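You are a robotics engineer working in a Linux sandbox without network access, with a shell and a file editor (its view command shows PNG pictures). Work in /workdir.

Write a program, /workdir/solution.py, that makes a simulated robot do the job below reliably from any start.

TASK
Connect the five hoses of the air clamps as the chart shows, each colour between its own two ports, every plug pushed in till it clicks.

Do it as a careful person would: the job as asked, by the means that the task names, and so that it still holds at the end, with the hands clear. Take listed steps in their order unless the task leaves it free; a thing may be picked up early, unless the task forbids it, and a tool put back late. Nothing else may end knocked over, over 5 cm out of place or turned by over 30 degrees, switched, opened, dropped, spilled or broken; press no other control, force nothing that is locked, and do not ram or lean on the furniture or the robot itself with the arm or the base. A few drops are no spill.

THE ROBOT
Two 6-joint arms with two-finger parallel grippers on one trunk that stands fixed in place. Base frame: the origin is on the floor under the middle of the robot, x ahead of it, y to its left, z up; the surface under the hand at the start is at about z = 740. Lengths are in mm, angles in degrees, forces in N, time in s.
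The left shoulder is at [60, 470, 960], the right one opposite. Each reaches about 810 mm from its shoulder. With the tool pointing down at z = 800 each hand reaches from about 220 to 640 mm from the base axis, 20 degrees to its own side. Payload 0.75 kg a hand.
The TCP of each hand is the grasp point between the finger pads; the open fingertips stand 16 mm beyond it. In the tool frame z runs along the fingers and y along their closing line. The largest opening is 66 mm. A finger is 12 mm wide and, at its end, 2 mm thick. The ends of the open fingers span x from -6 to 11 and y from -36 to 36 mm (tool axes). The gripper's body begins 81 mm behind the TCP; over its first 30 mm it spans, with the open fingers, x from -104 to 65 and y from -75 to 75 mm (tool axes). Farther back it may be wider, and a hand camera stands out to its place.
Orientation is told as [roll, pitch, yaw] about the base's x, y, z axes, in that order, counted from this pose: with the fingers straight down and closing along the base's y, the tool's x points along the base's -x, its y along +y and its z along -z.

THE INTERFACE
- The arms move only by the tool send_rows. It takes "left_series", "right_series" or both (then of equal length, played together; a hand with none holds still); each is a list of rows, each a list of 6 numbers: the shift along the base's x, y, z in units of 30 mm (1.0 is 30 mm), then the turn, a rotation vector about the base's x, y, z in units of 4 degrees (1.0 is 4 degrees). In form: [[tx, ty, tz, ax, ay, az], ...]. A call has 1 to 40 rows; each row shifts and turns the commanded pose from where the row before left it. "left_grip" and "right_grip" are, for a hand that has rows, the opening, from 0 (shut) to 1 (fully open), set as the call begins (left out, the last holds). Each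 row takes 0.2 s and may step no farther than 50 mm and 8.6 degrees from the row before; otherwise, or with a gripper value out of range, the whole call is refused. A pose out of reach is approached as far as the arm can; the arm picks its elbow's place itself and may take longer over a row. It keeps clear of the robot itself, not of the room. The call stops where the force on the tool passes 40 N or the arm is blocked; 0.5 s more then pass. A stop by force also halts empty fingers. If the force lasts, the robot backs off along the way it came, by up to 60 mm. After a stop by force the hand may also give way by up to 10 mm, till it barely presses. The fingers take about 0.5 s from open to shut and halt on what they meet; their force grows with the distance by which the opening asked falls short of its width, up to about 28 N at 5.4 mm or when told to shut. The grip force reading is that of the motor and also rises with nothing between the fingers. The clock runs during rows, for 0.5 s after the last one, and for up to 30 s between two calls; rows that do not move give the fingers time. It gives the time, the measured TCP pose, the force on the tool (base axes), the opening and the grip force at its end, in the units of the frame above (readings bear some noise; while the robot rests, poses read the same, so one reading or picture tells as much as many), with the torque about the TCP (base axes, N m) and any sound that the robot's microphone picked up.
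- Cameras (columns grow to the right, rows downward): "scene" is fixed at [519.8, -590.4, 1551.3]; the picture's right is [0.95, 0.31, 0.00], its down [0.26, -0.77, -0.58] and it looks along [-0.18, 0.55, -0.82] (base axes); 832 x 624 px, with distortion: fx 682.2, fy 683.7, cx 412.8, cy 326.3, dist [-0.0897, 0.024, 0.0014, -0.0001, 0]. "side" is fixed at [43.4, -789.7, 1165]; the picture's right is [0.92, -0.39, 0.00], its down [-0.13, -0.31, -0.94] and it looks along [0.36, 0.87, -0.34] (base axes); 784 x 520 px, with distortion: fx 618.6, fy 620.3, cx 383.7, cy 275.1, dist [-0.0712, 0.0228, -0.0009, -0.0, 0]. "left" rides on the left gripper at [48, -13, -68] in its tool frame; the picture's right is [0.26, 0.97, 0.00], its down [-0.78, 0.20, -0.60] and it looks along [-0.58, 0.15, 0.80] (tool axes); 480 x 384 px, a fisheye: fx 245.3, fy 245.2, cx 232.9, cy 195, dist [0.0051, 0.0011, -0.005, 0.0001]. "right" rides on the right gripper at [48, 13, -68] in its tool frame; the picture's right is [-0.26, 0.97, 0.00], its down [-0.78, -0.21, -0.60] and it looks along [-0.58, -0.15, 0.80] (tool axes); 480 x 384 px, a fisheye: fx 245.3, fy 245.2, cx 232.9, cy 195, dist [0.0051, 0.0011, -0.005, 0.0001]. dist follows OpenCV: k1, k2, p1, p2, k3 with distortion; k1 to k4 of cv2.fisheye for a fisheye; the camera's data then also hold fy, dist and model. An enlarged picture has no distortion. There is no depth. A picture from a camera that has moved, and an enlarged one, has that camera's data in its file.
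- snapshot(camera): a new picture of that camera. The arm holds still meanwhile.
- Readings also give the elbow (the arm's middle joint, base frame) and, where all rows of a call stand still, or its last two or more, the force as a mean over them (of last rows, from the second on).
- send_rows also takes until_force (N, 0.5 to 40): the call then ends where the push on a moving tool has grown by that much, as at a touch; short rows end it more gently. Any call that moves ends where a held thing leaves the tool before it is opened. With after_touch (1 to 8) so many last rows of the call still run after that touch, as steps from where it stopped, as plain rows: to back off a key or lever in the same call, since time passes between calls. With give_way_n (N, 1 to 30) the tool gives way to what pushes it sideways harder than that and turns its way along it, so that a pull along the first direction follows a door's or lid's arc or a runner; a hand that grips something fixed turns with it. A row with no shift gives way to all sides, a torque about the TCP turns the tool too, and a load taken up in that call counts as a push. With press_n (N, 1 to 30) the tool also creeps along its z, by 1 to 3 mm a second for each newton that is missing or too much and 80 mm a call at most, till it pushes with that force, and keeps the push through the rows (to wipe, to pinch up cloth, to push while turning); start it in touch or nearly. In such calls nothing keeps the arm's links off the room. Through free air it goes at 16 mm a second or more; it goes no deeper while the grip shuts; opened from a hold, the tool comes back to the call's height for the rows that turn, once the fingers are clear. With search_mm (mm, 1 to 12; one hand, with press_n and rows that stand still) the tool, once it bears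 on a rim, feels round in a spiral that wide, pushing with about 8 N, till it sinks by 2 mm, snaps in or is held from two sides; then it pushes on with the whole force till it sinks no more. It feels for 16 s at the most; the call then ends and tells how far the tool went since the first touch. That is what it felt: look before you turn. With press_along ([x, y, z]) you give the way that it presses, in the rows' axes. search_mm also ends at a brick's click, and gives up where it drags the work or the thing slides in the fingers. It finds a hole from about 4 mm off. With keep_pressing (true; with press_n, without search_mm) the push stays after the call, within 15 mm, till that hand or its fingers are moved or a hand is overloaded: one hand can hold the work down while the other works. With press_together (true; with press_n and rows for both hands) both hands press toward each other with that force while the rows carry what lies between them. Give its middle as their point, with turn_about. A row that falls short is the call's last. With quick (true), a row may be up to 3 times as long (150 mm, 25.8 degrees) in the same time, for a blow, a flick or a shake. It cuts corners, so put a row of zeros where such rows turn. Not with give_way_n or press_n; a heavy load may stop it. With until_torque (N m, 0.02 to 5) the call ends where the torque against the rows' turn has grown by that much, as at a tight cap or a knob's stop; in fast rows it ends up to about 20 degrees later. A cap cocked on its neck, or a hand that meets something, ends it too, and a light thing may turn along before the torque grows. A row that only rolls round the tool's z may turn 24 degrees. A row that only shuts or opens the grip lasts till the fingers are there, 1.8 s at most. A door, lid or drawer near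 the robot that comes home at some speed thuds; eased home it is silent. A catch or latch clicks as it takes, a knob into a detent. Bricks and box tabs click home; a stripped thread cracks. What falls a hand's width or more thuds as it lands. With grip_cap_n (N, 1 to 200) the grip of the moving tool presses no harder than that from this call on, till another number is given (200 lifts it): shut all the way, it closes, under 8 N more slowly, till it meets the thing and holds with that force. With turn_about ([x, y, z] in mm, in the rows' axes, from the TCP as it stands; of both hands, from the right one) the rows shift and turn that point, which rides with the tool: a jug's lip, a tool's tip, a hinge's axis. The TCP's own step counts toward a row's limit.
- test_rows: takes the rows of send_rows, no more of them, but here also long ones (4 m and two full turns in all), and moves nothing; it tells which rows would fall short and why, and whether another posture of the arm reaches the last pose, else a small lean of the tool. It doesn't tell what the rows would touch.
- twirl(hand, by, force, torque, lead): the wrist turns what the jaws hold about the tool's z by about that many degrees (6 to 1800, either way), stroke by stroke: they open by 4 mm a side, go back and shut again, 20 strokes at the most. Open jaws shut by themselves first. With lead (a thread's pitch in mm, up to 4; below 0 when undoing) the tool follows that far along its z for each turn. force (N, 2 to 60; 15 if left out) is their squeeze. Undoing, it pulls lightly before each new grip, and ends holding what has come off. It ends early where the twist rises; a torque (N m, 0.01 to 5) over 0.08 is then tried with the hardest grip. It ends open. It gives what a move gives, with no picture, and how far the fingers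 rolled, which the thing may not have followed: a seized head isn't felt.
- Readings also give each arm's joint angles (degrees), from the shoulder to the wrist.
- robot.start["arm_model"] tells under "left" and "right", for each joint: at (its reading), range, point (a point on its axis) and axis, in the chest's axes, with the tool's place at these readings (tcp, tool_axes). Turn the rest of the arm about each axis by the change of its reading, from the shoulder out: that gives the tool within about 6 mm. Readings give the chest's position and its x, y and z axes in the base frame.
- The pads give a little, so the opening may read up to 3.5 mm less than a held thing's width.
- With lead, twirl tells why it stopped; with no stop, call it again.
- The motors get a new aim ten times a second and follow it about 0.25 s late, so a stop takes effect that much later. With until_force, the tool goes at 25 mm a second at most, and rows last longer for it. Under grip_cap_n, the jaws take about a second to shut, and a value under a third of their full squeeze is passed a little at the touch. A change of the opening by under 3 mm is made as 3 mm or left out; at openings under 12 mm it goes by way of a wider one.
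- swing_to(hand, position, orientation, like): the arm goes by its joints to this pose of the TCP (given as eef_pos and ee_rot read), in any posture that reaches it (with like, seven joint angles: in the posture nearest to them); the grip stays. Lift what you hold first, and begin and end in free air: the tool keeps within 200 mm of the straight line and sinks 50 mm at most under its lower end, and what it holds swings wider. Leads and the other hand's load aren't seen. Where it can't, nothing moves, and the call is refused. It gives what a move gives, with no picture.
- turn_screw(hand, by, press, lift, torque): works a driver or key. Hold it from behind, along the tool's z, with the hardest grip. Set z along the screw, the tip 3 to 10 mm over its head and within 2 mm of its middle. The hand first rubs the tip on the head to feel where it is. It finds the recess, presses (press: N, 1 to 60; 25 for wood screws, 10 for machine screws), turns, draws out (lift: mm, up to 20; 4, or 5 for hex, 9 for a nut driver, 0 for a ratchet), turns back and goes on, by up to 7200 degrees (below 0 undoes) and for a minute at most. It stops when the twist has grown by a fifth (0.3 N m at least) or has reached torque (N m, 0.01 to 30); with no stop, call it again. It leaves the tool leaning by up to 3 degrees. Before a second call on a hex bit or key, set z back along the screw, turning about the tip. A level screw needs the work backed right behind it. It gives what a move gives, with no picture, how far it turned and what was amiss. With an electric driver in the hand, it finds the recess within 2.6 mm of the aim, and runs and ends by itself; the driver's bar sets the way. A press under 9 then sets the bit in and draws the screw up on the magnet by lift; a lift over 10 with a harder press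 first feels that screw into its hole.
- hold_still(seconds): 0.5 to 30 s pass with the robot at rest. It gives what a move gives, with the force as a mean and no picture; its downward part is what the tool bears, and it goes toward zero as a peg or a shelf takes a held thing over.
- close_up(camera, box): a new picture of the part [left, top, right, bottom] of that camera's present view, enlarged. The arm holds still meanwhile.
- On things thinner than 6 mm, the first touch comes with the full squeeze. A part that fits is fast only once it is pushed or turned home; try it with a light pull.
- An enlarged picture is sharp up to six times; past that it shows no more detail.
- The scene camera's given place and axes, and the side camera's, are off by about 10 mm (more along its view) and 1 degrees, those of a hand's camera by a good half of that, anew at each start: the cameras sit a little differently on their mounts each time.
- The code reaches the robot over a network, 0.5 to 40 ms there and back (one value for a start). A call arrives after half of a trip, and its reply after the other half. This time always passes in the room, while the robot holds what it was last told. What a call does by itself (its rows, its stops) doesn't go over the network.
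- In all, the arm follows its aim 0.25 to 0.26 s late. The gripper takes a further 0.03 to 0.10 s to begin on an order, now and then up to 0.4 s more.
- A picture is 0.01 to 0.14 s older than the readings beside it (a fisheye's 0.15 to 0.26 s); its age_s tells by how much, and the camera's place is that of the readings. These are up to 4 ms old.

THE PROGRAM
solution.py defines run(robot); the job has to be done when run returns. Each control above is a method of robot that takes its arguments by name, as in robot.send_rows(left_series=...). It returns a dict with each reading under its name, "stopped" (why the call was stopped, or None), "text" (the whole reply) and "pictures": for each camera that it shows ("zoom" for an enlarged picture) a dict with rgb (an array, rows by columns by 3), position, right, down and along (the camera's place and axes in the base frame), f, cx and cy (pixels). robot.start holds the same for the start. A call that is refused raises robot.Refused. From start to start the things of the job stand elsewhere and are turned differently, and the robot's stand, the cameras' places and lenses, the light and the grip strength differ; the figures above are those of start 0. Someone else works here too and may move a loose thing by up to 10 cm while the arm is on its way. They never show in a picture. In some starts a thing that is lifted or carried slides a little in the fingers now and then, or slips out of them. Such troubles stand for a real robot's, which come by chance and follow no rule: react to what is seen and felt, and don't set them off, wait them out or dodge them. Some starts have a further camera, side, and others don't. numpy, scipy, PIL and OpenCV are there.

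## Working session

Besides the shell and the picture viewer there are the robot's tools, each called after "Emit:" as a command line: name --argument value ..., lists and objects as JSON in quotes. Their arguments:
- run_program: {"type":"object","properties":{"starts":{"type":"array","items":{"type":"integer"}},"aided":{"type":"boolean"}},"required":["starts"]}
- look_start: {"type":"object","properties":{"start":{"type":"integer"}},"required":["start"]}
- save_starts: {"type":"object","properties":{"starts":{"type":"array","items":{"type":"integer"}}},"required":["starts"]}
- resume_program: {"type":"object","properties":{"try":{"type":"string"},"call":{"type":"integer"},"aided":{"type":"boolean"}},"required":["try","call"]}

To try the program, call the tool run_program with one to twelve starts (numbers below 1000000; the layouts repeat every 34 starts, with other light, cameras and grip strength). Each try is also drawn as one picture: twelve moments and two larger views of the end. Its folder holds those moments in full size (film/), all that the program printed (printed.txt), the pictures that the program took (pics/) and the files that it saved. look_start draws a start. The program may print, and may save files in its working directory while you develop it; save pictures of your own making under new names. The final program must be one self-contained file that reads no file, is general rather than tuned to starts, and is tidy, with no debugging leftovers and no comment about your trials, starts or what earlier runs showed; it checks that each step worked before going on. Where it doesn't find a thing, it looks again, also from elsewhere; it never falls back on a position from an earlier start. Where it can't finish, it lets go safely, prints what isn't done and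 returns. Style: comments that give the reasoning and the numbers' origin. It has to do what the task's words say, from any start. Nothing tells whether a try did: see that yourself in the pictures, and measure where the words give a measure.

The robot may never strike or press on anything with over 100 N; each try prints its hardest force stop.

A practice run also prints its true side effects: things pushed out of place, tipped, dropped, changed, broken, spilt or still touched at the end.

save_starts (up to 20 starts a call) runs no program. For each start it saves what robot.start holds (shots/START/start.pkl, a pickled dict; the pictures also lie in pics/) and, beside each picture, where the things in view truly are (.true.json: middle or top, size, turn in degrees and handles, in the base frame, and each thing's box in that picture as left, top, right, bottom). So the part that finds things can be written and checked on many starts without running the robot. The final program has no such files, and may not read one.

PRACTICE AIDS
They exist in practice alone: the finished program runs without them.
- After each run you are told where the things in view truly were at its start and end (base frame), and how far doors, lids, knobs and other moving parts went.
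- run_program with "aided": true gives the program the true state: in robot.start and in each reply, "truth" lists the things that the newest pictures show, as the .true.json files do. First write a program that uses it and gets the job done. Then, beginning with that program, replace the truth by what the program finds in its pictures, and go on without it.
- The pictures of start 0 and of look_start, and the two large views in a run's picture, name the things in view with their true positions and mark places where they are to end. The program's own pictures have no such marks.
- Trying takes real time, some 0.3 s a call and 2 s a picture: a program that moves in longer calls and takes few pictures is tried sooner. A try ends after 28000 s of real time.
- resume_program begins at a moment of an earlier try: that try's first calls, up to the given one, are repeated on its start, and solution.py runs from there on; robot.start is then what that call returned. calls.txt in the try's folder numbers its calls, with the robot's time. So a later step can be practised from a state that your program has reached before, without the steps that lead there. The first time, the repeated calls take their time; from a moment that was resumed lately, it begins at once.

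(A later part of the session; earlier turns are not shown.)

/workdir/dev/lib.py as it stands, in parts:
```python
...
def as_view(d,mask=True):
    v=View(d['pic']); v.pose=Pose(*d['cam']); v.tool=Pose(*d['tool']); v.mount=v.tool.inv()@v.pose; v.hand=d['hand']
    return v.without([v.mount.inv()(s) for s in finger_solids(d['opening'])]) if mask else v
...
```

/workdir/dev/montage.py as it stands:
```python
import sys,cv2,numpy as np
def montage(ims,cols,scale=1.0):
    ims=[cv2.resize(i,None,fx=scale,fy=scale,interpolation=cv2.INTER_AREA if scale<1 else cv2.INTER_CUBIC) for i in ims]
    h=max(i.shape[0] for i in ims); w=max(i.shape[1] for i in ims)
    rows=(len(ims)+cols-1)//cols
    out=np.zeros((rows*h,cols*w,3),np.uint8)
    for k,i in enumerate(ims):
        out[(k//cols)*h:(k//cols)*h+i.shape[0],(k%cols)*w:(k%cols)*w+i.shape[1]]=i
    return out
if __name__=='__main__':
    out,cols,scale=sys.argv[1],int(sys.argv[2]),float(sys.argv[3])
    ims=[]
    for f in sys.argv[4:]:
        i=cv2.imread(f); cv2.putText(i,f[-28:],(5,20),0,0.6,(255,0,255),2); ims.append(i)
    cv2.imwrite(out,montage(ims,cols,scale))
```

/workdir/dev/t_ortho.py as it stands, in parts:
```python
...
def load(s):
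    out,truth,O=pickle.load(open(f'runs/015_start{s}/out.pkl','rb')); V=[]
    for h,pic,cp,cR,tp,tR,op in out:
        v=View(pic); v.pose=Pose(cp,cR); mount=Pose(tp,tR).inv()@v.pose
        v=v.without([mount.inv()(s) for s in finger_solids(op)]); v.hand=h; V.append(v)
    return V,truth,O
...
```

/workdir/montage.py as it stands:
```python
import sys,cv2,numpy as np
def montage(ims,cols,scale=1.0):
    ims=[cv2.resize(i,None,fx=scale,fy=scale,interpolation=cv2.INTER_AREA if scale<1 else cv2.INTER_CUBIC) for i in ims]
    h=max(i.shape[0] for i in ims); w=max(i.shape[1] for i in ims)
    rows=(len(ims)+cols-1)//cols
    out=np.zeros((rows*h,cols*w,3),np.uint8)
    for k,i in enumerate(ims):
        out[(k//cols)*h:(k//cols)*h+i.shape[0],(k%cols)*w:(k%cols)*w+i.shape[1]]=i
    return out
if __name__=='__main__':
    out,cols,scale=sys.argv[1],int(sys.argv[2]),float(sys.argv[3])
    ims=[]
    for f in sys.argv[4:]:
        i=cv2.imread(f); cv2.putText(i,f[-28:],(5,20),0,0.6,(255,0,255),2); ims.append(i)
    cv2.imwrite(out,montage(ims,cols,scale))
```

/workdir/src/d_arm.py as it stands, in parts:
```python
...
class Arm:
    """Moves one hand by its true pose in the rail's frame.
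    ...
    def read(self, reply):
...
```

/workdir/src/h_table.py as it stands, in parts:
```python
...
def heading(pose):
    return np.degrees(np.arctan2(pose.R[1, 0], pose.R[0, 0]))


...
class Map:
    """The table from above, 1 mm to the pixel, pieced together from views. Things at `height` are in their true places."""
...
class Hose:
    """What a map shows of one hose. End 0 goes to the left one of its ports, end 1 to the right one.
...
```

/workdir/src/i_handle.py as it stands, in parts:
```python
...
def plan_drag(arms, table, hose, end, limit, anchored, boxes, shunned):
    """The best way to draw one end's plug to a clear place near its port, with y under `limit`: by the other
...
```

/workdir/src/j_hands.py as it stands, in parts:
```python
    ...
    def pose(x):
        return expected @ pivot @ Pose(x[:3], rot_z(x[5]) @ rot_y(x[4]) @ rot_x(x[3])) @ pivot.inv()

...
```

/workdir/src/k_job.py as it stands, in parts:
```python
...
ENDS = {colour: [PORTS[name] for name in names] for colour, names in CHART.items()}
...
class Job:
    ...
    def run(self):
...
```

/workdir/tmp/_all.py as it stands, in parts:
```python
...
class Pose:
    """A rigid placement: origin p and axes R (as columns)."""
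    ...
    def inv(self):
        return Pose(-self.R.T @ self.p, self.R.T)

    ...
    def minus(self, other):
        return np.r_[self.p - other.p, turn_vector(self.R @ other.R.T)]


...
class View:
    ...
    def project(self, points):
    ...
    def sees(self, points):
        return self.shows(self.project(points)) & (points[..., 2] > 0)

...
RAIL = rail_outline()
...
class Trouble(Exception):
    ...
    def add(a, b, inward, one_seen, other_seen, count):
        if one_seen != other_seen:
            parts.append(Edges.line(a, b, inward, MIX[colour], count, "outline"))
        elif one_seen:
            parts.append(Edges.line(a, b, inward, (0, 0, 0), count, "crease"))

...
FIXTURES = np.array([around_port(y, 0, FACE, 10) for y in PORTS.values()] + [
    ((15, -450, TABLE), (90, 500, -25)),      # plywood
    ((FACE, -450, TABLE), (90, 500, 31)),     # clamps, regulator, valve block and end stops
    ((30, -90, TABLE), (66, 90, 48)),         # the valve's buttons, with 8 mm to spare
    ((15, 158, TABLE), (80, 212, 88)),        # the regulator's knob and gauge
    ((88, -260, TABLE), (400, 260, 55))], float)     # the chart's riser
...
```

```bash
cd /workdir && cat src/h_table.py src/i_handle.py
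```

```text
# ------------------------------------------------------ what lies on the table

# The free part of the table, from pictures: its front edge, the rail, the woodwork on the right, its left end.
NEAR_EDGE, FAR_EDGE, RIGHT_END, LEFT_END = -250.0, 12.0, -545.0, 528.0


def on_table(points, margin=0):
    x, y = points[..., 0], points[..., 1]
    return (x > NEAR_EDGE + margin) & (x < FAR_EDGE - margin) & (y > RIGHT_END + margin) & (y < LEFT_END - margin)


def ramp(value, low, high):
    return np.clip((value - low) / (high - low), 0, 1)


def colour_shares(logs, level):
    """How much each pixel looks like each hose, 0 to 1. `logs` is its log r, g, b less the table's, which
    takes out the exposure and the colour cast, and `level` is how much of that is shadow. Measured on the
    plugs as (r - g, b - g): red (0.6 to 1.2, 0.1), blue (-0.2, 0.5 to 0.7), white (0.2, 0.25),
    yellow (0.2 to 0.4, -0.9 to 0), green (-0.35 to -0.13, -0.2 to 0); the last three are brighter by 0.3 or more."""
    r, g, b = np.moveaxis(logs - level[..., None], -1, 0)
    u, v = r - g, b - g
    return {"red": ramp(np.minimum(u, u + v), 0.25, 0.5),
            "blue": ramp(v - u, 0.2, 0.5),
            "white": ramp(b, 0.15, 0.45) * ramp(u, 0, 0.08) * ramp(v, 0.02, 0.1) * ramp(g, 0.05, 0.25) * ramp(v - u, 0.35, 0.2),
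            "yellow": ramp(u - v, 0.1, 0.25) * ramp(r, 0.15, 0.4) * ramp(u + 2 * v, 0.55, 0.3),
            "green": ramp(-u, 0.04, 0.15) * ramp(v, 0.15, 0.03) * ramp(g - u, 0.05, 0.3)}


def heading(pose):
    return np.degrees(np.arctan2(pose.R[1, 0], pose.R[0, 0]))


def direction(angle):
    return np.stack([np.cos(np.radians(angle)), np.sin(np.radians(angle))], -1)


def lying(place, angle, height=LYING):
    return Pose([place[0], place[1], height], rot_z(angle))


# A plug from above, as patches (along, across, weight): the two sides of its body and its hose have its
# colour; what is beside the body, beside the hose and before the nipple has not.
PLUG_PATCHES = ((np.arange(-29, -2, 2.6), (-6.5, -4.5, 4.5, 6.5), 1.0), (np.arange(-60, -35, 4), (-1, 1), 0.25),
                (np.arange(-29, -2, 5), (-13, -10.5, 10.5, 13), -0.5), ((-47, -42, -38), (-9, -7.5, 7.5, 9), -0.3),
                ((3.5, 6, 9), (-7, -5, 5, 7), -0.3), ((19, 23, 27), (-1.5, 1.5), -0.25))
PLUG_SPOTS = np.concatenate([lattice(along, across) for along, across, _ in PLUG_PATCHES])
PLUG_WEIGHTS = np.concatenate([np.full(len(along) * len(across), weight / len(along) / len(across))
                               for along, across, weight in PLUG_PATCHES])


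class Map:
    """The table from above, 1 mm to the pixel, pieced together from views. Things at `height` are in their true places."""

    def __init__(self, views, low=(NEAR_EDGE - 15, RIGHT_END - 10), high=(FAR_EDGE + 8, LEFT_END + 15), height=LYING):
        self.low, self.height = np.round(low), height
        xs, ys = (np.arange(a, b) for a, b in zip(self.low, high))
        points = np.stack(np.broadcast_arrays(xs[None], ys[:, None], height), -1)
        self.logs, nearest = np.zeros(points.shape, np.float32), np.full(points.shape[:2], np.inf)
        over_table = np.zeros(points.shape[:2], bool)
        for view in views:
            local = view.pose.inv()(points)
            seen = view.sees(local)
            logs = np.log(sample(view.smooth, view.project(local)))
            table = on_table(view.pose.p + (points - view.pose.p) * (TABLE - view.pose.p[2]) / (height - view.pose.p[2]), 2)
            if (seen & table).sum() > 500:
                distance = np.where(seen, np.linalg.norm(local, axis=-1), np.inf)
                better = distance < nearest
                self.logs[better] = (logs - np.median(logs[seen & table], 0))[better]
                nearest[better], over_table[better] = distance[better], table[better]
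        self.seen = np.isfinite(nearest)
        # A median over 60 mm follows the arms' shadows and passes over hoses and plugs.
        coarse = np.clip(128 + 100 * (self.logs[..., 1] * over_table)[::3, ::3], 0, 255).astype(np.uint8)
        level = (cv2.resize(cv2.medianBlur(coarse, 21), self.seen.shape[::-1]) - 128.0) / 100
        # Floor, plywood and brass look like the yellow or the white hose, so those count over the table only.
        self.known = {colour: over_table if colour in ("white", "yellow") else self.seen for colour in MIX}
        self.shares = {colour: (share * self.known[colour]).astype(np.float32)
                       for colour, share in colour_shares(self.logs, level).items()}

    def at(self, image, places):
        return sample(np.pad(image, 1), places[..., :2] - self.low + 1)

    def others(self, colour):
        """Where hoses and plugs of other colours lie; the thin glints on the nipples are left out."""
        share = np.max([share for name, share in self.shares.items() if name != colour], 0) * (1 - self.shares[colour])
        return cv2.morphologyEx(share, cv2.MORPH_OPEN, np.ones((3, 3), np.uint8))

    def belief(self, colour):
        """The colour's share, with a little credit where something else hides the table."""
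        return np.maximum(self.shares[colour], 0.35 * np.maximum(self.others(colour), ~self.known[colour])).astype(np.float32)

    def plugs(self, colour):
        """The plugs of a colour as (score, pose), best first. A whole one scores 1 to 1.25, bare hose under 0.5."""
        belief = np.pad(cv2.GaussianBlur(self.belief(colour), (0, 0), 0.8), 1)
        bulk = cv2.GaussianBlur(self.shares[colour], (0, 0), 6)
        found = []

        def best_of(middle, angle, reach, step, turns):
            tried = lattice(*[np.arange(-reach, reach + step / 2, step)] * 2, turns) + [*middle, angle]
            along = direction(tried[:, 2])[:, None]
            spots = (tried[:, None, :2] + (PLUG_SPOTS[:, :1] + BODY / 2) * along
                     + PLUG_SPOTS[:, 1:] * along[..., ::-1] * [-1, 1])
            scores = sample(belief, spots + 1) @ PLUG_WEIGHTS
            top = tried[scores > scores.max() - 0.01]
            return scores.max(), top[:, :2].mean(0), top[0, 2] + wrap(top[:, 2] - top[0, 2]).mean()

        for _ in range(8):
            row, column = np.unravel_index(bulk.argmax(), bulk.shape)
            if bulk[row, column] < 0.45:
                break
            cv2.circle(bulk, (int(column), int(row)), 20, 0, -1)
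            _, middle, angle = best_of((column, row), 0, 10, 2, np.arange(0, 360, 12))
            score, middle, angle = best_of(middle, angle, 3, 0.5, np.arange(-12, 12.1, 2))
            found.append((score, lying(self.low + middle + BODY / 2 * direction(angle), angle, self.height)))
        found.sort(key=lambda plug: -plug[0])
        return [(score, pose) for k, (score, pose) in enumerate(found) if score > 0.68
                and all(np.linalg.norm(pose([-16, 0, 0]) - other([-16, 0, 0])) > 25 for _, other in found[:k])]

    def trace(self, colour, plug, slack=0):
        """Follows a hose from its plug, whose place may be `slack` mm off sideways: points every 7 mm
        along the smoothest way over the hose's colour."""
        belief = np.pad(cv2.GaussianBlur(self.belief(colour), (0, 0), 2), 1)
        paths = plug([[-BODY - 8, y, 0] for y in np.arange(-slack, slack + 1, 2)])[:, None, :2]
        angles, scores = np.full(len(paths), heading(plug) + 180), np.zeros(len(paths))
        bends = np.array([-18, -11, -5, -2, 0, 2, 5, 11, 18])
        for _ in range(round(HOSE_LENGTH / 7)):
            parent = np.repeat(np.arange(len(paths)), len(bends))
            angles = (angles[:, None] + bends).ravel()
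            places = paths[parent, -1] + 7 * direction(angles)
            scores = (scores[:, None] - (bends / 30) ** 2).ravel() + sample(belief, places - self.low + 1)
            order = np.argsort(-scores)
            cells = np.c_[places / 2.5, angles / 6][order].round().astype(int) @ [1_000_000, 1000, 1]
            keep = order[np.sort(np.unique(cells, return_index=True)[1])[:600]]
            paths = np.concatenate([paths[parent[keep]], places[keep, None]], 1)
            angles, scores = angles[keep], scores[keep]
        return paths[0]


class Hose:
    """What a map shows of one hose. End 0 goes to the left one of its ports, end 1 to the right one.
    `plugs` are the ends' poses where they lie loose and in sight; `line` runs from the middle of plug 0
    to that of plug 1 in steps of 7 mm."""

    def __init__(self, table, colour, ports, seated):
        self.colour, self.ports, self.plugs = colour, ports, [None, None]
        fixed = [port for port in ports if port in seated]
        # A connected plug is 33 mm over the map's plane, which shifts it by up to 30 mm in the map.
        found = [(score, plug) for score, plug in table.plugs(colour)
                 if not any(abs(plug.p[1] - port) < 35 and plug.p[0] > -35 and abs(heading(plug)) < 40 for port in fixed)]
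        if not fixed and not found:
            raise Trouble(f"the {colour} hose was not found")
        first = lying((0, fixed[0]), 0) if fixed else found.pop(0)[1]
        path = table.trace(colour, first, 24 if fixed else 0)
        beyond = 7 * np.arange(1, 5)[:, None]
        self.line = np.r_[path[0] + beyond[::-1] * first.R[:2, 0], path, path[-1] + beyond * unit(path[-1] - path[-3])]
        # Hose that is doubled at a seam of the map can score 0.85, so a doubtful plug has to lie at the hose's end.
        score, second = max(((score + 0.2 * (np.linalg.norm(plug.p[:2] - self.line[-1]) < 60), plug) for score, plug in found),
                            key=lambda pair: pair[0], default=(0, None))
        self.plugs = [None if fixed else first, second if score > 0.95 else None]
        far = self.line[-1] if self.plugs[1] is None else second.p
        if fixed[0] == ports[1] if fixed else first.p[1] < far[1]:
            self.plugs, self.line = self.plugs[::-1], self.line[::-1]


# -------------------------------------------------------- planning the grips

FORWARD, UP = np.array([1.0, 0, 0]), np.array([0, 0, 1.0])
TIP = np.array([NIPPLE, 0, 0])       # of the plug
PINCH = np.array([3.5, 0, 10.5])     # the tool's point that comes on the plug's axis: mid-pad, 5.5 mm from the tip
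STRADDLE = 24.0                      # opening over a plug: 3 mm to spare on each side of its corners
HOSE_STRADDLE = 16.0


def tool_on(spot, pitch, lean, opening):
    """The tool's pose that pinches something lying along x at the origin of `spot`, as deep as the table allows."""
    axes = spot.R @ tool_axes(0, pitch, lean)
    tool = Pose(spot.p - axes @ PINCH, axes)
    lowest = tool(np.r_[finger_corners(opening, 1, 0), finger_corners(opening, -1, 0)])[:, 2].min()
    return tool.shifted(axes[:, 2] * min(0, (lowest - TABLE) / -axes[2, 2]))


def tool_for(held, tip, yaw=0, roll=0):
    """The tool's pose that puts the tip of the held plug there, level and headed `yaw`, the hand rolled about it."""
    axis = held.R[:, 0]
    across = unit(np.array([0, 1.0, 0]) - axis[1] * axis)
    axes = rot_z(yaw) @ rot_x(roll) @ np.array([axis, across, np.cross(axis, across)])
    return Pose(np.asarray(tip) - axes @ held(TIP), axes)


def strain(arm, tool, opening, boxes, gap=3):
    """How awkward a pose is, from 0 up; infinite if it is out of reach or nearer than `gap` to a box."""
    ease = arm.ease(tool)
    if ease <= 0:
        return np.inf
    room = clearance(tool(hand_points(opening, arm.mount.p)), boxes)
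    return np.inf if room < gap else 3 * max(0, 1 - ease) ** 2 + max(0, 1 - (room - gap) / 6) ** 2


def followable(arm, route):
    """Whether the arm can go through these poses without its wrist unwinding on the way."""
    joints = np.array([arm.joints_for(pose) for pose in route])
    return np.abs(np.diff(joints, axis=0)).max() < 80 and min(arm.ease(pose) for pose in route) > -0.4


def best_roll(arm, held, port, boxes):
    """The cost of the roll about the held plug that suits a port best, and that roll."""
    return min((strain(arm, tool_for(held, (NIPPLE, port, 0), 0, roll), STRADDLE, boxes, 1) + (roll / 40) ** 2
                + 100 * (arm.ease(tool_for(held, (-50, port, 30), 0, roll)) < 0), roll)
               for roll in arm.side * np.array([10, 0, -10, -20, -30]))


def route_to_port(held, start, end, port, roll):
    """Tool poses from `start` to 50 mm before a port, in stages of up to 80 mm, high enough to pass over
    connected hoses. A left end turns clockwise toward the rail and a right end the other way, as the
    finished loop runs; the opposite way round would wind a curl into the hose."""
    outward = -90 if end else 90
    yaw = outward + wrap(heading(start @ held) - outward)
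    first = start(held(TIP))
    lean = turn_vector(rot_z(-yaw) @ start.R @ tool_for(held, first).R.T)[0]
    first = np.array([min(first[0], -40), first[1], 15, yaw, lean])
    last = np.array([-50, port, 30, 0, roll])
    count = int(max(np.linalg.norm((last - first)[:3]) / 80, abs(yaw) / 45)) + 1
    return [start] + [tool_for(held, stage[:3], *stage[3:]) for stage in np.linspace(first, last, count + 1)]


def route_over_table(start, spot, goal, height):
    """Tool poses that carry what is pinched at `spot` to `goal`, that high over the table, in stages of up to 80 mm."""
    first, last = np.r_[spot.p[:2], heading(spot)], np.r_[goal.p[:2], heading(spot) + wrap(heading(goal) - heading(spot))]
    count = int(np.linalg.norm((last - first)[:2]) / 80) + 1
    grip = spot.inv() @ start
    return ([start] + [lying(stage, stage[2], spot.p[2] + height) @ grip for stage in np.linspace(first, last, count + 1)]
            + [lying(last, last[2], spot.p[2] + 2) @ grip])


class Plan:
    """A way to take hold of something: by which arm, where, and how the hand is pitched and leans."""

    def __init__(self, cost, arm=None, spot=None, pitch=0, lean=0, goal=None, by_plug=True):
        self.cost, self.arm, self.spot, self.pitch, self.lean = cost, arm, spot, pitch, lean
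        self.goal, self.by_plug = goal, by_plug


def plan_connection(arms, plug, end, port, boxes):
    """The best grip that serves both where the plug lies and at its port. A pitch of 20 degrees keeps the
    port in the camera's sight; more reaches farther. The nearer arm can push harder."""
    best, spot = Plan(50), plug @ Pose([-18, 0, 0])
    for arm in arms:
        lever = (port + arm.learnt[arm.ORIGIN][1] - arm.chain.shoulder[1]) / 350
        for pitch, lean in lattice([20, 30, 10, 40], [0, -15, 15]):
            tool = tool_on(spot, pitch, lean, STRADDLE)
            cost = lever**2 + ((pitch - 20) / 15) ** 2 + (lean / 12) ** 2 + strain(arm, tool, STRADDLE, boxes)
            if cost < best.cost:
                held = tool.inv() @ plug
                at_port, roll = best_roll(arm, held, port, boxes)
                if cost + at_port < best.cost and followable(arm, route_to_port(held, tool, end, port, roll)):
                    best = Plan(cost + at_port, arm, spot, pitch, lean)
    return best if best.arm else None


def plan_drag(arms, table, hose, end, limit, anchored, boxes, shunned):
    """The best way to draw one end's plug to a clear place near its port, with y under `limit`: by the other
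    plug or by the hose itself. A hose slides like a rope: the last 150 mm before the hand swing
    round, and the rest follows in its own track."""
    line = hose.line[::-1] if end else hose.line
    last = len(line) - 1
    room = cv2.distanceTransform((table.others(hose.colour) < 0.4).astype(np.uint8), cv2.DIST_L2, 3)
    goals = lattice(np.arange(-210, -59, 15.0), np.arange(RIGHT_END + 38, LEFT_END - 38, 12.0))
    grips = [(k, lying(line[k], np.degrees(np.arctan2(*(line[k + 1] - line[k - 1])[::-1])), TABLE + HOSE_RADIUS))
             for k in range(8, last - (20 if anchored else 7), 3)      # a connected hose is in the air for 110 mm
             if table.at(table.shares[hose.colour], line[k - 1:k + 2]).min() > 0.5 and on_table(line[k], 4)]
    if hose.plugs[1 - end] is not None:
        grips.append((last, hose.plugs[1 - end] @ Pose([-18, 0, 0])))
    options = []
    for k, spot in grips:
        here, join = spot.p[:2], max(k - 22, 0)
        pull = goals - line[join]
        angle = np.degrees(np.arctan2(pull[:, 1], pull[:, 0]))
        drawn = np.linalg.norm(pull, axis=1) - np.linalg.norm(here - line[join])
        plug = (np.stack([np.interp(drawn / 7, np.arange(join + 1), line[:join + 1, i]) for i in (0, 1)], 1)
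                + np.maximum(drawn - 7 * join, 0)[:, None] * unit(pull + 1e-6))
        cost = (((plug[:, 1] - hose.ports[end]) / 120) ** 2 + np.maximum(plug[:, 1] - limit + 8, 0) / 6
                + 8 * ramp(plug[:, 0], -85, 0) + 8 * ramp(plug[:, 0], -205, -260) + 3 * ramp(table.at(room, plug), 40, 10)
                + 1.5 * ramp(goals[:, 0], -110, -60) + 1.5 * ramp(goals[:, 0], -170, -220) + 3 * ramp(table.at(room, goals), 40, 10)
                + 3 * ramp(table.at(room, here), 20, 6) + (wrap(angle - heading(spot)) / 50) ** 2 + (drawn / 400) ** 2
                + shunned(hose.colour, spot))
        possible = (drawn > 35) & (np.abs(wrap(angle - heading(spot))) < 70)
        if k < last:      # the rest of the hose is pushed together, or pulled where its plug is connected
            span, new_span = np.linalg.norm(here - line[-1]), np.linalg.norm(goals - line[-1], axis=1)
            cost += 1 + k / 30 + np.maximum(span - new_span, 0) / 100
            possible &= new_span < max(span, 7 * (last - k) - 60 * anchored)
        options += [(cost[i], k, spot, lying(goals[i], angle[i], spot.p[2]))
                    for i in np.flatnonzero(possible)[np.argsort(cost[possible])[:25]]]
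    best = Plan(np.inf)
    for cost, k, spot, goal in sorted(options, key=lambda option: option[0])[:250]:
        if cost >= best.cost:
            break
        opening = STRADDLE if k == last else HOSE_STRADDLE
        for arm in arms:
            for back, lean in lattice([0] if k == last else [0, 180], [0, -15, 15, -30, 30]):
                about = Pose(R=rot_z(back))
                tool = tool_on(spot @ about, 15, lean, opening)
                total = cost + (lean / (15 if k == last else 20)) ** 2
                total += strain(arm, tool, opening, boxes) if total < best.cost else 0
                if total < best.cost:
                    route = route_over_table(tool, spot @ about, goal @ about, 40)
                    total += strain(arm, route[-1], opening, boxes)
                    if total < best.cost and followable(arm, route):
                        best = Plan(total, arm, spot @ about, 15, lean, goal @ about, k == last)
    return best if best.arm else None
```

```bash
cd /workdir && cat src/j_hands.py src/k_job.py dev/proxy.py dev/x9.py dev/maps.py; nproc
```

```text
# ------------------------------------------------------- taking and plugging in

def hover(arm, colour, tool, opening):
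    """Goes over the tool's pose and gives a close map of what lies there."""
    arm.move(tool.shifted(150 * UP), tool.shifted(70 * UP), grip=opening)
    return Map([arm.past_fingers(arm.look())], tool.p[:2] - 90, tool.p[:2] + 90)


def close_on(arm, tool, force):
    arm.move(tool.shifted(25 * UP))
    arm.move(tool, step=8)
    arm.settle(tool, tries=2)
    say("   at", arm.tool.minus(tool))
    arm.grip(0, 6, grip_cap_n=force)
    say("   opening", arm.opening)


def holds_plug(arm):
    """A plug's body reads 14 mm across its flats and 16 across its corners."""
    return 12.5 < arm.opening < 17.5


def holds_hose(arm):
    return 2 < arm.opening < 8


def let_go(arm):
    """Opens a little and draws the fingers out upward."""
    arm.grip(STRADDLE)
    arm.locate_command()
    tool = arm.tool
    arm.move(tool.shifted(-25 * tool.R[:, 2]), tool.shifted(-40 * tool.R[:, 2] + [-15, 0, 70]), step=20, still=0)


def take_plug(plan, colour, boxes):
    """Grips the plug where a close look shows it, on a part that nothing lies across. Gives its pose in the hand."""
    arm = plan.arm
    near = hover(arm, colour, tool_on(plan.spot, plan.pitch, plan.lean, STRADDLE), STRADDLE)
    # Seen from behind, as here, a plug appears 2.5 mm too far forward.
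    plug = next((plug @ Pose([-2.5, 0, 0]) for _, plug in near.plugs(colour)
                 if np.linalg.norm(plug([-20, 0, 0]) - plan.spot.p) < 20 and plug.R[:, 0] @ plan.spot.R[:, 0] > 0.9), None)
    if plug is None:
        raise Trouble(f"the {colour} plug is not where it was seen")
    others = near.others(colour)
    cover, along = min((near.at(others, plug(lattice(along + np.arange(-8, 8.1, 2), np.arange(-12, 12.1, 2), [0]))).mean()
                        + abs(along + 18) / 200, along) for along in (-18, -22, -14, -26, -10))
    say("   hover", (plan.spot.inv() @ plug).p, "cover %.2f" % cover, along)
    tool = tool_on(plug @ Pose([along, 0, 0]), plan.pitch, plan.lean, STRADDLE)
    if cover > 0.3 or not np.isfinite(strain(arm, tool, STRADDLE, boxes, 1)):
        raise Trouble(f"there is no room for the fingers at the {colour} plug")
    close_on(arm, tool, 200)
    if not holds_plug(arm):
        raise Trouble(f"the fingers missed the {colour} plug")
    held = arm.tool.inv() @ plug
    # Closing has centred the plug and squared it to the pads.
    return Pose(held.p * [1, 0, 1], nearest_rotation(held.R * [[1, 0, 1], [0, 1, 0], [1, 0, 1]]))


def take_hose(plan, colour):
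    """Pinches the hose where a close look shows it; 14 N hold it without crushing it."""
    arm = plan.arm
    near = hover(arm, colour, tool_on(plan.spot, plan.pitch, plan.lean, HOSE_STRADDLE), HOSE_STRADDLE)
    across = np.arange(-14, 14.1, 0.5)
    share = cv2.GaussianBlur(near.shares[colour], (0, 0), 2)
    profile = near.at(share, plan.spot(lattice([-6, 0, 6], across, [0]))).reshape(3, -1).mean(0)
    say("   hover hose", across[profile.argmax()], "%.2f" % profile.max())
    if profile.max() < 0.4:
        raise Trouble(f"the {colour} hose is not where it was seen")
    spot = plan.spot @ Pose([0, across[profile.argmax()], 0])
    close_on(arm, tool_on(spot, plan.pitch, plan.lean, HOSE_STRADDLE).shifted(-UP), 14)
    if not holds_hose(arm):
        raise Trouble(f"the fingers missed the {colour} hose")


def carry(arm, route, holds):
    """Follows a route stage by stage. Where the hose catches, the soft arm falls behind long before the pull
    does harm; then it goes back the way it came."""
    for k, stage in enumerate(route[1:]):
        stopped = arm.move(stage, step=28, still=0)["stopped"]
        lag = np.linalg.norm(arm.tool.p - stage.p)
        say("   stage lag %.1f" % lag, arm.force, arm.opening, stopped)
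        if not holds(arm):
            raise Trouble("the hose slipped from the fingers")
        if stopped or lag > 14:
            arm.move(*route[k::-1], step=20)
            raise Trouble("the hose caught on something")


def fit_held(arm, view, colour, expected):
    """The plug's pose in the tool's frame, sought near the expected one; None if it is not there.
    The pads fix it sideways, but it can slide and pivot between them."""
    camera, pivot = arm.mount.inv(), Pose([expected.inv()(PINCH)[0], 0, 0])

    def pose(x):
        return expected @ pivot @ Pose(x[:3], rot_z(x[5]) @ rot_y(x[4]) @ rot_x(x[3])) @ pivot.inv()

    def edges(x):
        outline = plug_outline(pose(x).inv()(arm.mount.p), colour)
        points = pose(x)(outline.points)
        sight = points + np.linspace(0, 0.7, 30)[:, None, None] * (arm.mount.p - points)
        back = TIP_Z - sight[..., 2]
        in_finger = ((back > 0) & (sight[..., 0] > TIP_FRONT - 0.36 * back - 0.7) & (sight[..., 0] < TIP_BACK + 0.2 * back + 0.7)
                     & (np.abs(sight[..., 1]) > arm.opening / 2 + 0.1 * back - 0.5))
        return outline[~in_finger.any(0)]

    shifts = lattice(np.arange(-10, 10.1), [0], np.arange(-6, 6.1, 0.5))
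    best = -1, None
    for roll, pitch in lattice(np.arange(-30, 30, 6), np.arange(-16, 17, 4)):
        x = np.array([0, 0, 0, roll, pitch, 0.0])
        scores = placement_scores(view, edges(x), camera @ pose(x), shifts @ (camera @ expected).R.T, 2)
        if scores.max() > best[0]:
            best = scores.max(), np.r_[shifts[scores.argmax()], x[3:]]
    fit = fit_edges(view, edges, lambda x: camera @ pose(x), best[1], np.r_[0, 0, 0, best[1][3], 0, 0],
                    np.diag(np.array([5, 0.5, 3, 20, 8, 1.5])**-2.0), (5, 3, 2, 2))
    say("   held", "%.2f" % best[0], fit.x, "%.2f" % fit.met.mean(), arm.opening)
    return pose(fit.x * [1, 1, 1, 0, 1, 1]) if fit.met.mean() > 0.45 else None


def aim_at_port(arm, colour, held, port, roll):
    """From 22 mm before the port, sees how the plug sits in the hand and just where the rail is."""
    arm.move(tool_for(held, (-22, port, 0), 0, roll), step=10)
    if not holds_plug(arm):
        raise Trouble("the hose slipped from the fingers")
    view = arm.look((130, 100, 350, 300))
    held = fit_held(arm, view, colour, held) or held
    hidden = [arm.mount.inv()(held(plug_solid()))]
    found = arm.sight_rail(arm.past_fingers(view).without(hidden))
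    found2 = found or arm.sight_rail(arm.past_fingers(arm.look()).without(hidden))
    say("   sight", found, found2)
    return held


def push_home(arm, held, mouth, roll):
    """Feeds the plug into the mouth and pushes ever harder until it clicks. Gives how deep the tip got.
    In the port the tip is 8 mm deep at 8 N; on the rim it reads 3 mm at the most."""
    tip, clicks = held(TIP), arm.clicks

    def aim(depth):
        return tool_for(held, mouth + depth * FORWARD, 0, roll)

    for depth in (-13, -7, -3):
        arm.move(aim(depth), step=5)
    say("   near", arm.tool(tip) - mouth)
    force = 0
    while force <= 24 and arm.clicks == clicks and holds_plug(arm):
        reply = arm.press(aim(min(depth + 4, NIPPLE)), tip, force * FORWARD, FORWARD)
        gain, depth = arm.tool(tip)[0] - depth, arm.tool(tip)[0]
        say("   push", force, arm.tool(tip) - mouth, brief(reply, arm.hand))
        if reply["stopped"] or gain < 1.5 and force >= 8 and depth < 5.5:
            break
        if gain < 1.5:
            force += 4 if force < 16 else 2
    if depth > 5.5 and arm.clicks == clicks and holds_plug(arm):
        # Friction counts toward the arm's force limit, which may stop a slow push short; a brisk one gets farther.
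        reply = arm.press(aim(NIPPLE), tip, 30 * FORWARD, FORWARD, 2)
        say("   shove", arm.tool(tip) - mouth, brief(reply, arm.hand))
    arm.press(arm.tool, tip, 0 * FORWARD, 0 * FORWARD, 4)
    return depth


# ------------------------------------------------------------------ the job

# The chart's connections, left port first. The hoses are connected in this order, from left to right.
CHART = {"red": ("left PULL", "valve 1"), "blue": ("left PUSH", "valve 2"), "white": ("OUT", "IN"),
         "yellow": ("valve 3", "right PUSH"), "green": ("valve 4", "right PULL")}
ENDS = {colour: [PORTS[name] for name in names] for colour, names in CHART.items()}


def left_limit(colour):
    """How far left a hose's left plug may lie when it is taken up. Each finished loop lies on the loose hoses,
    and a plug carried back over a loop that its hose runs under would hook the two together.
    The table lets the right plug be drawn no farther than leaves the left one at y = -25."""
    earlier = [port for name in list(ENDS)[:list(ENDS).index(colour)] for port in ENDS[name]]
    return max(min([port - 25 for port in earlier if port > ENDS[colour][0]], default=LEFT_END), -25)


class Job:
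    def __init__(self, robot):
        self.arms = [Arm(robot, hand) for hand in ("right", "left")]
        self.seated = set()       # the ports (their y) whose plugs have clicked
        self.failures = []        # colour and place of grips that came to nothing
        self.looks = 0

    def boxes(self):
        return np.array([*FIXTURES, *(around_port(port, -BODY - BOOT, 0, 9) for port in self.seated)])

    def failed_at(self, colour, spot):
        return sum(name == colour and np.linalg.norm(place - spot.p) < 15 for name, place in self.failures)

    def use(self, arm):
        for other in self.arms:
            if other is not arm:
                park(other)

    def survey(self):
        """Each hand looks down on the near and the far part of its half of the table, each time from a little elsewhere."""
        self.looks += 1
        aside, views = (0, 30, -30)[self.looks % 3], []
        for arm in self.arms:
            for x, y, pitch in ((-200, 160, -8), (-100, 280, 8)):
                arm.move(viewpoint(arm, (x, arm.side * (y + aside), TABLE), 360, tool_axes(0, pitch), 9),
                         step=45, grip=66.1, still=1)
                views.append(arm.past_fingers(arm.look()))
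        return Map(views)

    def drag(self, table, hose, end):
        colour = hose.colour
        plan = plan_drag(self.arms, table, hose, end, LEFT_END if end else left_limit(colour), hose.ports[1 - end] in self.seated,
                         self.boxes(), lambda name, spot: 4 * self.failed_at(name, spot))
        if plan is None:
            raise Trouble(f"the {colour} hose cannot be reached")
        arm = plan.arm
        say("DRAG", colour, end, arm.hand, "plug" if plan.by_plug else "hose", plan.spot.p[:2], "->", plan.goal.p[:2],
            "lean", plan.lean, "cost %.1f" % plan.cost)
        self.use(arm)
        try:
            if plan.by_plug:
                take_plug(plan, colour, self.boxes())
            else:
                take_hose(plan, colour)
            carry(arm, route_over_table(arm.tool, plan.spot, plan.goal, 40 if plan.by_plug else 25),
                  holds_plug if plan.by_plug else holds_hose)
        except Trouble:
            self.failures.append((colour, plan.spot.p))
            raise
        finally:
            let_go(arm)

    def connect(self, plan, colour, end):
        arm, port = plan.arm, ENDS[colour][end]
        say("CONNECT", colour, port, arm.hand, plan.spot.p[:2], round(heading(plan.spot)), "pitch", plan.pitch, "lean", plan.lean,
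            "cost %.1f" % plan.cost)
        self.use(arm)
        self.failures.append((colour, plan.spot.p))
        try:
            held = take_plug(plan, colour, self.boxes())
            _, roll = best_roll(arm, held, port, self.boxes())
            route = route_to_port(held, arm.tool, end, port, roll)
            carry(arm, route, holds_plug)
            clicks = arm.clicks
            for aside, up in ((0, 0), (0, 0), (0, 1.5), (0, -1.5), (1.5, 0), (-1.5, 0)):
                held = aim_at_port(arm, colour, held, port, roll)
                cost, roll = best_roll(arm, held, port, self.boxes())
                if not np.isfinite(cost):
                    break
                depth = push_home(arm, held, np.array([0, port + aside, up]), roll)
                if arm.clicks > clicks:
                    self.seated.add(port)
                    return
                arm.locate_command()
            arm.move(route[-1], step=15)
            arm.move(*route[::-1], step=25)
            raise Trouble(f"the {colour} plug did not go in")
        finally:
            let_go(arm)

    def work_on(self, colour, end, only_clear=False):
        """Connects one end, or with only_clear just draws it to its own side."""
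        for _ in range(8):
            port = ENDS[colour][end]
            if port in self.seated:
                return
            try:
                table = self.survey()
                hose = Hose(table, colour, ENDS[colour], self.seated)
                plug = hose.plugs[end]
                watch(self, table, hose, end)
                in_place = end == 1 or (hose.line[0] if plug is None else plug([-14, 0, 0]))[1] < left_limit(colour) + 20
                if only_clear and in_place:
                    return
                plan = None
                if in_place and plug is not None and self.failed_at(colour, plug @ Pose([-18, 0, 0])) < 2:
                    plan = plan_connection(self.arms, plug, end, port, self.boxes())
                if plan:
                    self.connect(plan, colour, end)
                else:
                    self.drag(table, hose, end)
            except Trouble as trouble:
                say("TROUBLE", trouble)

    def run(self):
        for arm in self.arms:
            self.use(arm)
            calibrate(arm)
        for colour in ("yellow", "green"):
            self.work_on(colour, 0, only_clear=True)
        for colour in CHART:
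            for end in (0, 1):
                self.work_on(colour, end)
        for arm in self.arms:
            park(arm)


# ======== development only ========
import pickle, time, traceback, os
np.set_printoptions(precision=2,suppress=True,linewidth=200)
class Proxy:
    def __init__(s,robot):
        s._r=robot; s.start=robot.start; s.Refused=robot.Refused; s.log=[('start',{},robot.start)]; s.last=robot.start; s.truth=robot.start.get('truth')
    def __getattr__(s,name):
        f=getattr(s._r,name)
        def call(**kw):
            r=f(**kw); s.log.append((name,kw,r)); s.last=r
            if r.get('truth'): s.truth=r['truth']
            return r
        return call
    def save(s):
        pickle.dump(s.log,open('log.pkl','wb'))
def run(robot):
    p=Proxy(robot)
    try: experiment(p)
    except Exception: print(traceback.format_exc())
    finally: p.save()
_LOG=open('dev.txt','w')
def say(*a):
    print(*a,file=_LOG,flush=True)
def brief(r,h):
    out=f"F{np.array(r[h+'_wrist_force'])} M{np.array(r[h+'_moment'])} o{r[h+'_opening']}"
    for l in r['text'].split('\n'):
        if not l.startswith(('t:','left','right','chest')): out+=' ## '+l
    return out
def true_origin(robot):
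    c=[t for t in robot.start['truth'] if t['name']=='hose chart'][0]['centre']; return np.array([c[0]-190,c[1],780.])
def true_plugs(things,origin,colour):
    hose=[t for t in things if t['name']==colour+' air hose'][0]; out=[]
    for t in things:
        if t['name']==colour+' hose plug':
            c=np.array(t['centre']); e=min(map(np.array,hose['corners']),key=lambda e:np.linalg.norm(e-c)); d=unit(c-e); 
            out.append(Pose(c+14*d-origin+[0,0,.5],rot_z(np.degrees(np.arctan2(d[1],d[0])))))
    return sorted(out,key=lambda p:p.p[1])
DATA=[]; MAPS=[]
_look=Arm.look
def _logged_look(a,box=None):
    v=_look(a,box); r=a.robot.last
    if len(a.sightings)>=4: DATA.append(dict(hand=a.hand,pic=r['pictures']['zoom' if box else a.hand],cam=(v.pose.p,v.pose.R),tool=(a.tool.p,a.tool.R),opening=a.opening,truth=r.get('truth'),line=LINES[0],O=a.learnt[a.ORIGIN].copy(),box=box))
    return v
Arm.look=_logged_look
LINES=[0]; _say=say
def say(*a):
    LINES[0]+=1; _say(*a)
def _pix(m,p): return (int(round((m.seen.shape[0]-1-(p[1]-m.low[1])))),int(round((m.seen.shape[1]-1-(p[0]-m.low[0])))))
def watch(job,m,hose,end):
    im=np.ascontiguousarray(np.clip(np.exp(m.logs)*[110,130,100]-10,0,255).astype('u1')[...,::-1].transpose(1,0,2)[::-1,::-1])
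    for p in hose.line[::2]: cv2.circle(im,_pix(m,p),1,(0,0,0),-1)
    for k,q in enumerate(hose.plugs):
        if q is not None: cv2.arrowedLine(im,_pix(m,q([-32,0,0])),_pix(m,q([14,0,0])),(255,0,255) if k==end else (0,0,0),1,cv2.LINE_AA)
    cv2.putText(im,f'{len(MAPS)} {hose.colour} {end}',(5,270),0,.9,(255,255,255),2); MAPS.append(im)
    say('MAP',len(MAPS)-1,hose.colour,end,[None if q is None else q.p[:2].round().tolist() for q in hose.plugs],'calls',len(job.arms[0].robot.log))
def experiment(robot):
    job=Job(robot); t=time.time()
    try: job.run()
    finally:
        print('seated',len(job.seated),'maps',len(MAPS),'real %.0f'%(time.time()-t))
        pickle.dump(DATA,open('data.pkl','wb')); robot.log=[l for l in robot.log if l[0]=='send_rows']
        for k,im in enumerate(MAPS): cv2.imwrite(f'map{k:02d}.jpg',im)
import sys,glob,cv2
from montage import montage
run=sys.argv[1]; sel=[int(a) for a in sys.argv[2:]]
F=sorted(glob.glob(f'/workdir/runs/{run}/map*.jpg')); F=[F[k] for k in sel] if sel else F
k=.48 if len(F)>8 else .7
cv2.imwrite('/workdir/tmp/a.png',montage([cv2.resize(cv2.imread(f),None,fx=k,fy=k,interpolation=cv2.INTER_AREA) for f in F],3 if len(F)>8 else 2))
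2
```

```bash
cd /workdir && ls runs | tail -8; ls runs/017* | head -30; ls dev; cat dev/lib.py | head -40; grep -n "DRAG\|TROUBLE\|sight False" runs/017*9*/dev.txt
```

```text
015_start21
015_start27
015_start8
015_start9
016_start0
016_start9
017_start0
017_start9
runs/017_start0:
calls.txt
data.pkl
dev.txt
film
film.png
log.pkl
map00.jpg
map01.jpg
map02.jpg
map03.jpg
map04.jpg
map05.jpg
map06.jpg
map07.jpg
map08.jpg
map09.jpg
map10.jpg
map11.jpg
map12.jpg
map13.jpg
map14.jpg
map15.jpg
pics
printed.txt
solution.py

runs/017_start9:
calls.txt
data.pkl
a1.py
base.py
cal1.py
data.py
e1.py
e2.py
e3.py
e4.py
fing1.py
fing2.py
geo1.py
geo2.py
lib.py
maps.py
montage.py
proxy.py
sfm.py
t_back.py
t_blk.py
t_block.py
t_blocked.py
t_body.py
t_cams.py
t_col.py
t_fing.py
t_held.py
t_k.py
t_k2.py
t_lag.py
t_map.py
t_ortho.py
t_plug.py
t_rail.py
t_rail2.py
t_stats.py
t_stiff.py
x1.py
x2.py
x3.py
x4.py
x5.py
x6.py
x7.py
x8.py
x9.py
import sys,pickle,glob,os
sys.path.insert(0,'/workdir/dev')
from montage import montage
src=''.join(open(f).read() for f in sorted(glob.glob('/workdir/src/*.py')))
open('/workdir/tmp/_all.py','w').write(src)
exec(compile(src,'/workdir/tmp/_all.py','exec'))
np.set_printoptions(precision=2,suppress=True,linewidth=200)
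def draw_fit(view,fit,pose,scale=2,gamma=0.7,im=None):
    if im is None: im=cv2.resize((255*(view.rgb[...,::-1]/255.)**gamma).astype('u1'),None,fx=scale,fy=scale,interpolation=cv2.INTER_CUBIC)
    if len(fit.edges):
        at,n=fit.edges.drawn(view,pose)
        for a,m in zip(at,fit.met):
            if abs(a).max()<3000: cv2.circle(im,tuple(int(v) for v in np.round(((a+.5)*scale-.5)*16)),24,(0,255,0) if m else (255,0,255),-1,cv2.LINE_AA,4)
    return im
def old_pose(r,h): return Pose(r[h+'_eef_pos'],Rotation.from_euler('xyz',r[h+'_ee_rot'],degrees=True).as_matrix()@DOWN)
def scatter(x,y,c=None,size=(330,260),title=''):
    im=np.full((size[1],size[0],3),255,'u1'); x=np.asarray(x,float);y=np.asarray(y,float)
    fx=lambda v:((v-x.min())/(np.ptp(x)+1e-9)*(size[0]-30)+15); fy=lambda v:(size[1]-20-(v-y.min())/(np.ptp(y)+1e-9)*(size[1]-40))
    cv2.line(im,(int(fx(0)),0),(int(fx(0)),size[1]),(200,200,200)); cv2.line(im,(0,int(fy(0))),(size[0],int(fy(0))),(200,200,200))
    c=np.zeros(len(x)) if c is None else (np.asarray(c,float)-np.min(c))/(np.ptp(c)+1e-9)
    for a,b,k in zip(fx(x),fy(y),c): cv2.circle(im,(int(a),int(b)),2,(int(255*(1-k)),0,int(255*k)),-1)
    cv2.putText(im,f'{title} x {x.min():.1f}..{x.max():.1f} y {y.min():.1f}..{y.max():.1f}',(3,12),0,.42,(0,0,0))
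    return im
def as_view(d,mask=True):
    v=View(d['pic']); v.pose=Pose(*d['cam']); v.tool=Pose(*d['tool']); v.mount=v.tool.inv()@v.pose; v.hand=d['hand']
    return v.without([v.mount.inv()(s) for s in finger_solids(d['opening'])]) if mask else v
def quick_ortho(V,step=1.5,z=TABLE+4,x=(50,-310),y=(580,-640)):
    xs=np.arange(x[0],x[1],-step); ys=np.arange(y[0],y[1],-step)
    P=np.stack(np.broadcast_arrays(xs[:,None],ys[None,:],z),-1); out=np.zeros(P.shape,'u1'); best=np.full(P.shape[:2],1e9)
    for v in V:
        c=v.pose.inv()(P); d=np.linalg.norm(c,axis=-1); ok=v.sees(c)&(d<best); out[ok]=sample(v.rgb,v.project(c))[ok]; best[ok]=d[ok]
    return out[...,::-1].copy()
2:DRAG yellow 0 right hose [ -51.15 -145.72] -> [-180. -435.] lean 0 cost 4.7
14:DRAG green 0 right plug [-193.37 -375.5 ] -> [-120. -495.] lean 0 cost 1.7
52:   sight False False
72:   sight False False
110:DRAG white 0 left hose [-57.37 237.39] -> [-120.  189.] lean 0 cost 2.9
125:   sight False False
203:DRAG green 0 right plug [-135.04 -443.07] -> [-105. -507.] lean 0 cost 2.3
220:   sight False True
```

View /workdir/start0/pics/000_scene.png

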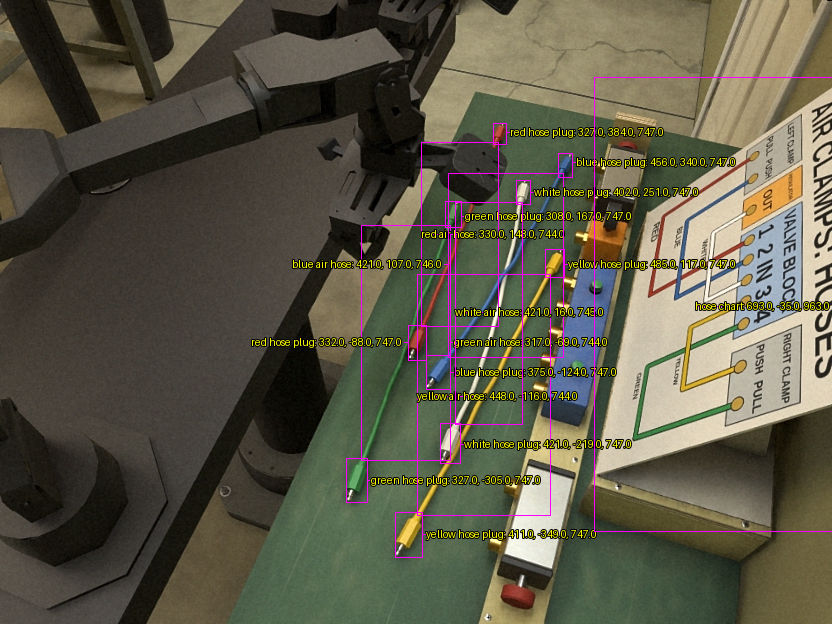

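```bash
cd /workdir && ls shots | tr '\n' ' '; cat > dev/off.py <<'EOF'
exec(open('/workdir/dev/lib.py').read())
def say(*a): print(*a)
class Fake: pass
def offline(run):
    D=pickle.load(open(f'/workdir/runs/{run}/data.pkl','rb'))
    r=Fake(); r.start=pickle.load(open(f'/workdir/shots/{int(run.split("start")[1])%34}/start.pkl','rb'))
    arms=[Arm(r,h) for h in ('right','left')]
    for a in arms:
        d=[d for d in D if d['hand']==a.hand][-1]
        a.learnt[a.ORIGIN]=d['O']; a.learnt[a.MOUNT]=(Pose(*d['tool']).inv()@Pose(*d['cam'])).minus(a.stated_mount)
    return D,arms
def surveys(D):
    out=[]
    for i in range(len(D)-3):
        g=D[i:i+4]
        if [d['hand'] for d in g]==['right','right','left','left'] and all(d['cam'][1][2,2]<-.5 and d['cam'][0][2]>280 and d['box'] is None for d in g): out.append(g)
    return out
def pix(m,p): return (int(round((m.seen.shape[0]-1-(p[1]-m.low[1])))),int(round((m.seen.shape[1]-1-(p[0]-m.low[0])))))
def map_image(m): return np.ascontiguousarray(np.clip(np.exp(m.logs)*[110,130,100]-10,0,255).astype('u1')[...,::-1].transpose(1,0,2)[::-1,::-1])
EOF
cat > dev/t_drag.py <<'EOF'
exec(open('/workdir/dev/off.py').read())
D,arms=offline('017_start9'); S=surveys(D); print(len(S))
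m=Map([as_view(d) for d in S[0]]); h=Hose(m,'yellow',ENDS['yellow'],set())
print([p.p for p in h.plugs],[heading(p) for p in h.plugs])
p=plan_drag(arms,m,h,0,-25,False,FIXTURES,lambda n,s:0); print(p.cost,p.spot.p,p.goal.p,p.by_plug)
p=plan_drag(arms,m,h,0,-25,False,FIXTURES,lambda n,s:100*(s.p[2]<-35)); print(p.cost,p.spot.p,p.goal.p,p.by_plug,p.lean)
cv2.imwrite('tmp/a.png',map_image(m))
EOF
python dev/t_drag.py
```

```text
0 1 10 11 12 13 14 15 16 17 18 19 2 20 21 22 23 24 25 26 27 28 29 3 30 31 32 33 4 5 6 7 8 9 16
[array([  0.95, 164.3 , -32.5 ]), array([ -72.46, -324.14,  -32.5 ])] [np.float64(84.52631578947368), np.float64(-98.13333333333331)]
4.6918597383192315 [ -51.15 -145.72  -37.  ] [-180. -435.  -37.] False
7.7776606624878095 [ -69.92 -306.32  -32.5 ] [-165.  -507.   -32.5] True 0
```

View /workdir/tmp/a.png

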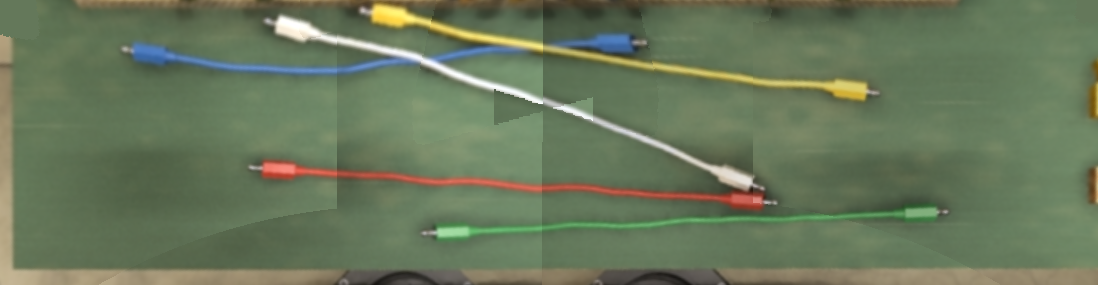

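```bash
cd /workdir && python - <<'EOF'
import json,glob,numpy as np
seen={}
for s in (0,9,14):
  T=[]
  for f in glob.glob(f'shots/{s}/pics/*.true.json'):
    d=json.load(open(f)); T+= d if isinstance(d,list) else d.get('things',[])
  c=[t for t in T if t['name']=='hose chart'][0]['centre']; O=np.array([c[0]-190,c[1],780])
  names=set()
  for t in T:
    if 'hose' in t['name'] and 'chart' not in t['name'] or t['name'] in names: continue
    names.add(t['name']); print(s,t['name'],np.array(t.get('centre',t.get('top')))-O,t.get('size'),t.get('turn'))
EOF
cat > dev/t_sight.py <<'EOF'
exec(open('/workdir/dev/off.py').read())
D,arms=offline(sys.argv[1]); L=open(f'/workdir/runs/{sys.argv[1]}/dev.txt').read().split('\n')
ims=[]
for i,d in enumerate(D):
    if d['box'] and 'False False' in L[d['line']+1]:
        for e in (d,D[i+1]):
            v=as_view(e); im=(255*(v.rgb[...,::-1]/255.)**.7).astype('u1'); im[v.open==0]//=2
            E=RAIL[v.sees(v.pose.inv()(RAIL.points))]
            for a in v.project(v.pose.inv()(E.points)): cv2.circle(im,(int(a[0]),int(a[1])),1,(255,0,255),-1)
            ims.append(cv2.resize(im,(480,400)))
cv2.imwrite('tmp/a.png',montage(ims,2))
EOF
python dev/t_sight.py 017_start9
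```

```text
0 hose chart [190.   0. 183.] [420.0, 193.0, 265.0] None
9 hose chart [190.   0. 183.] [420.0, 193.0, 265.0] None
14 hose chart [190.   0. 183.] [420.0, 193.0, 265.0] None
```

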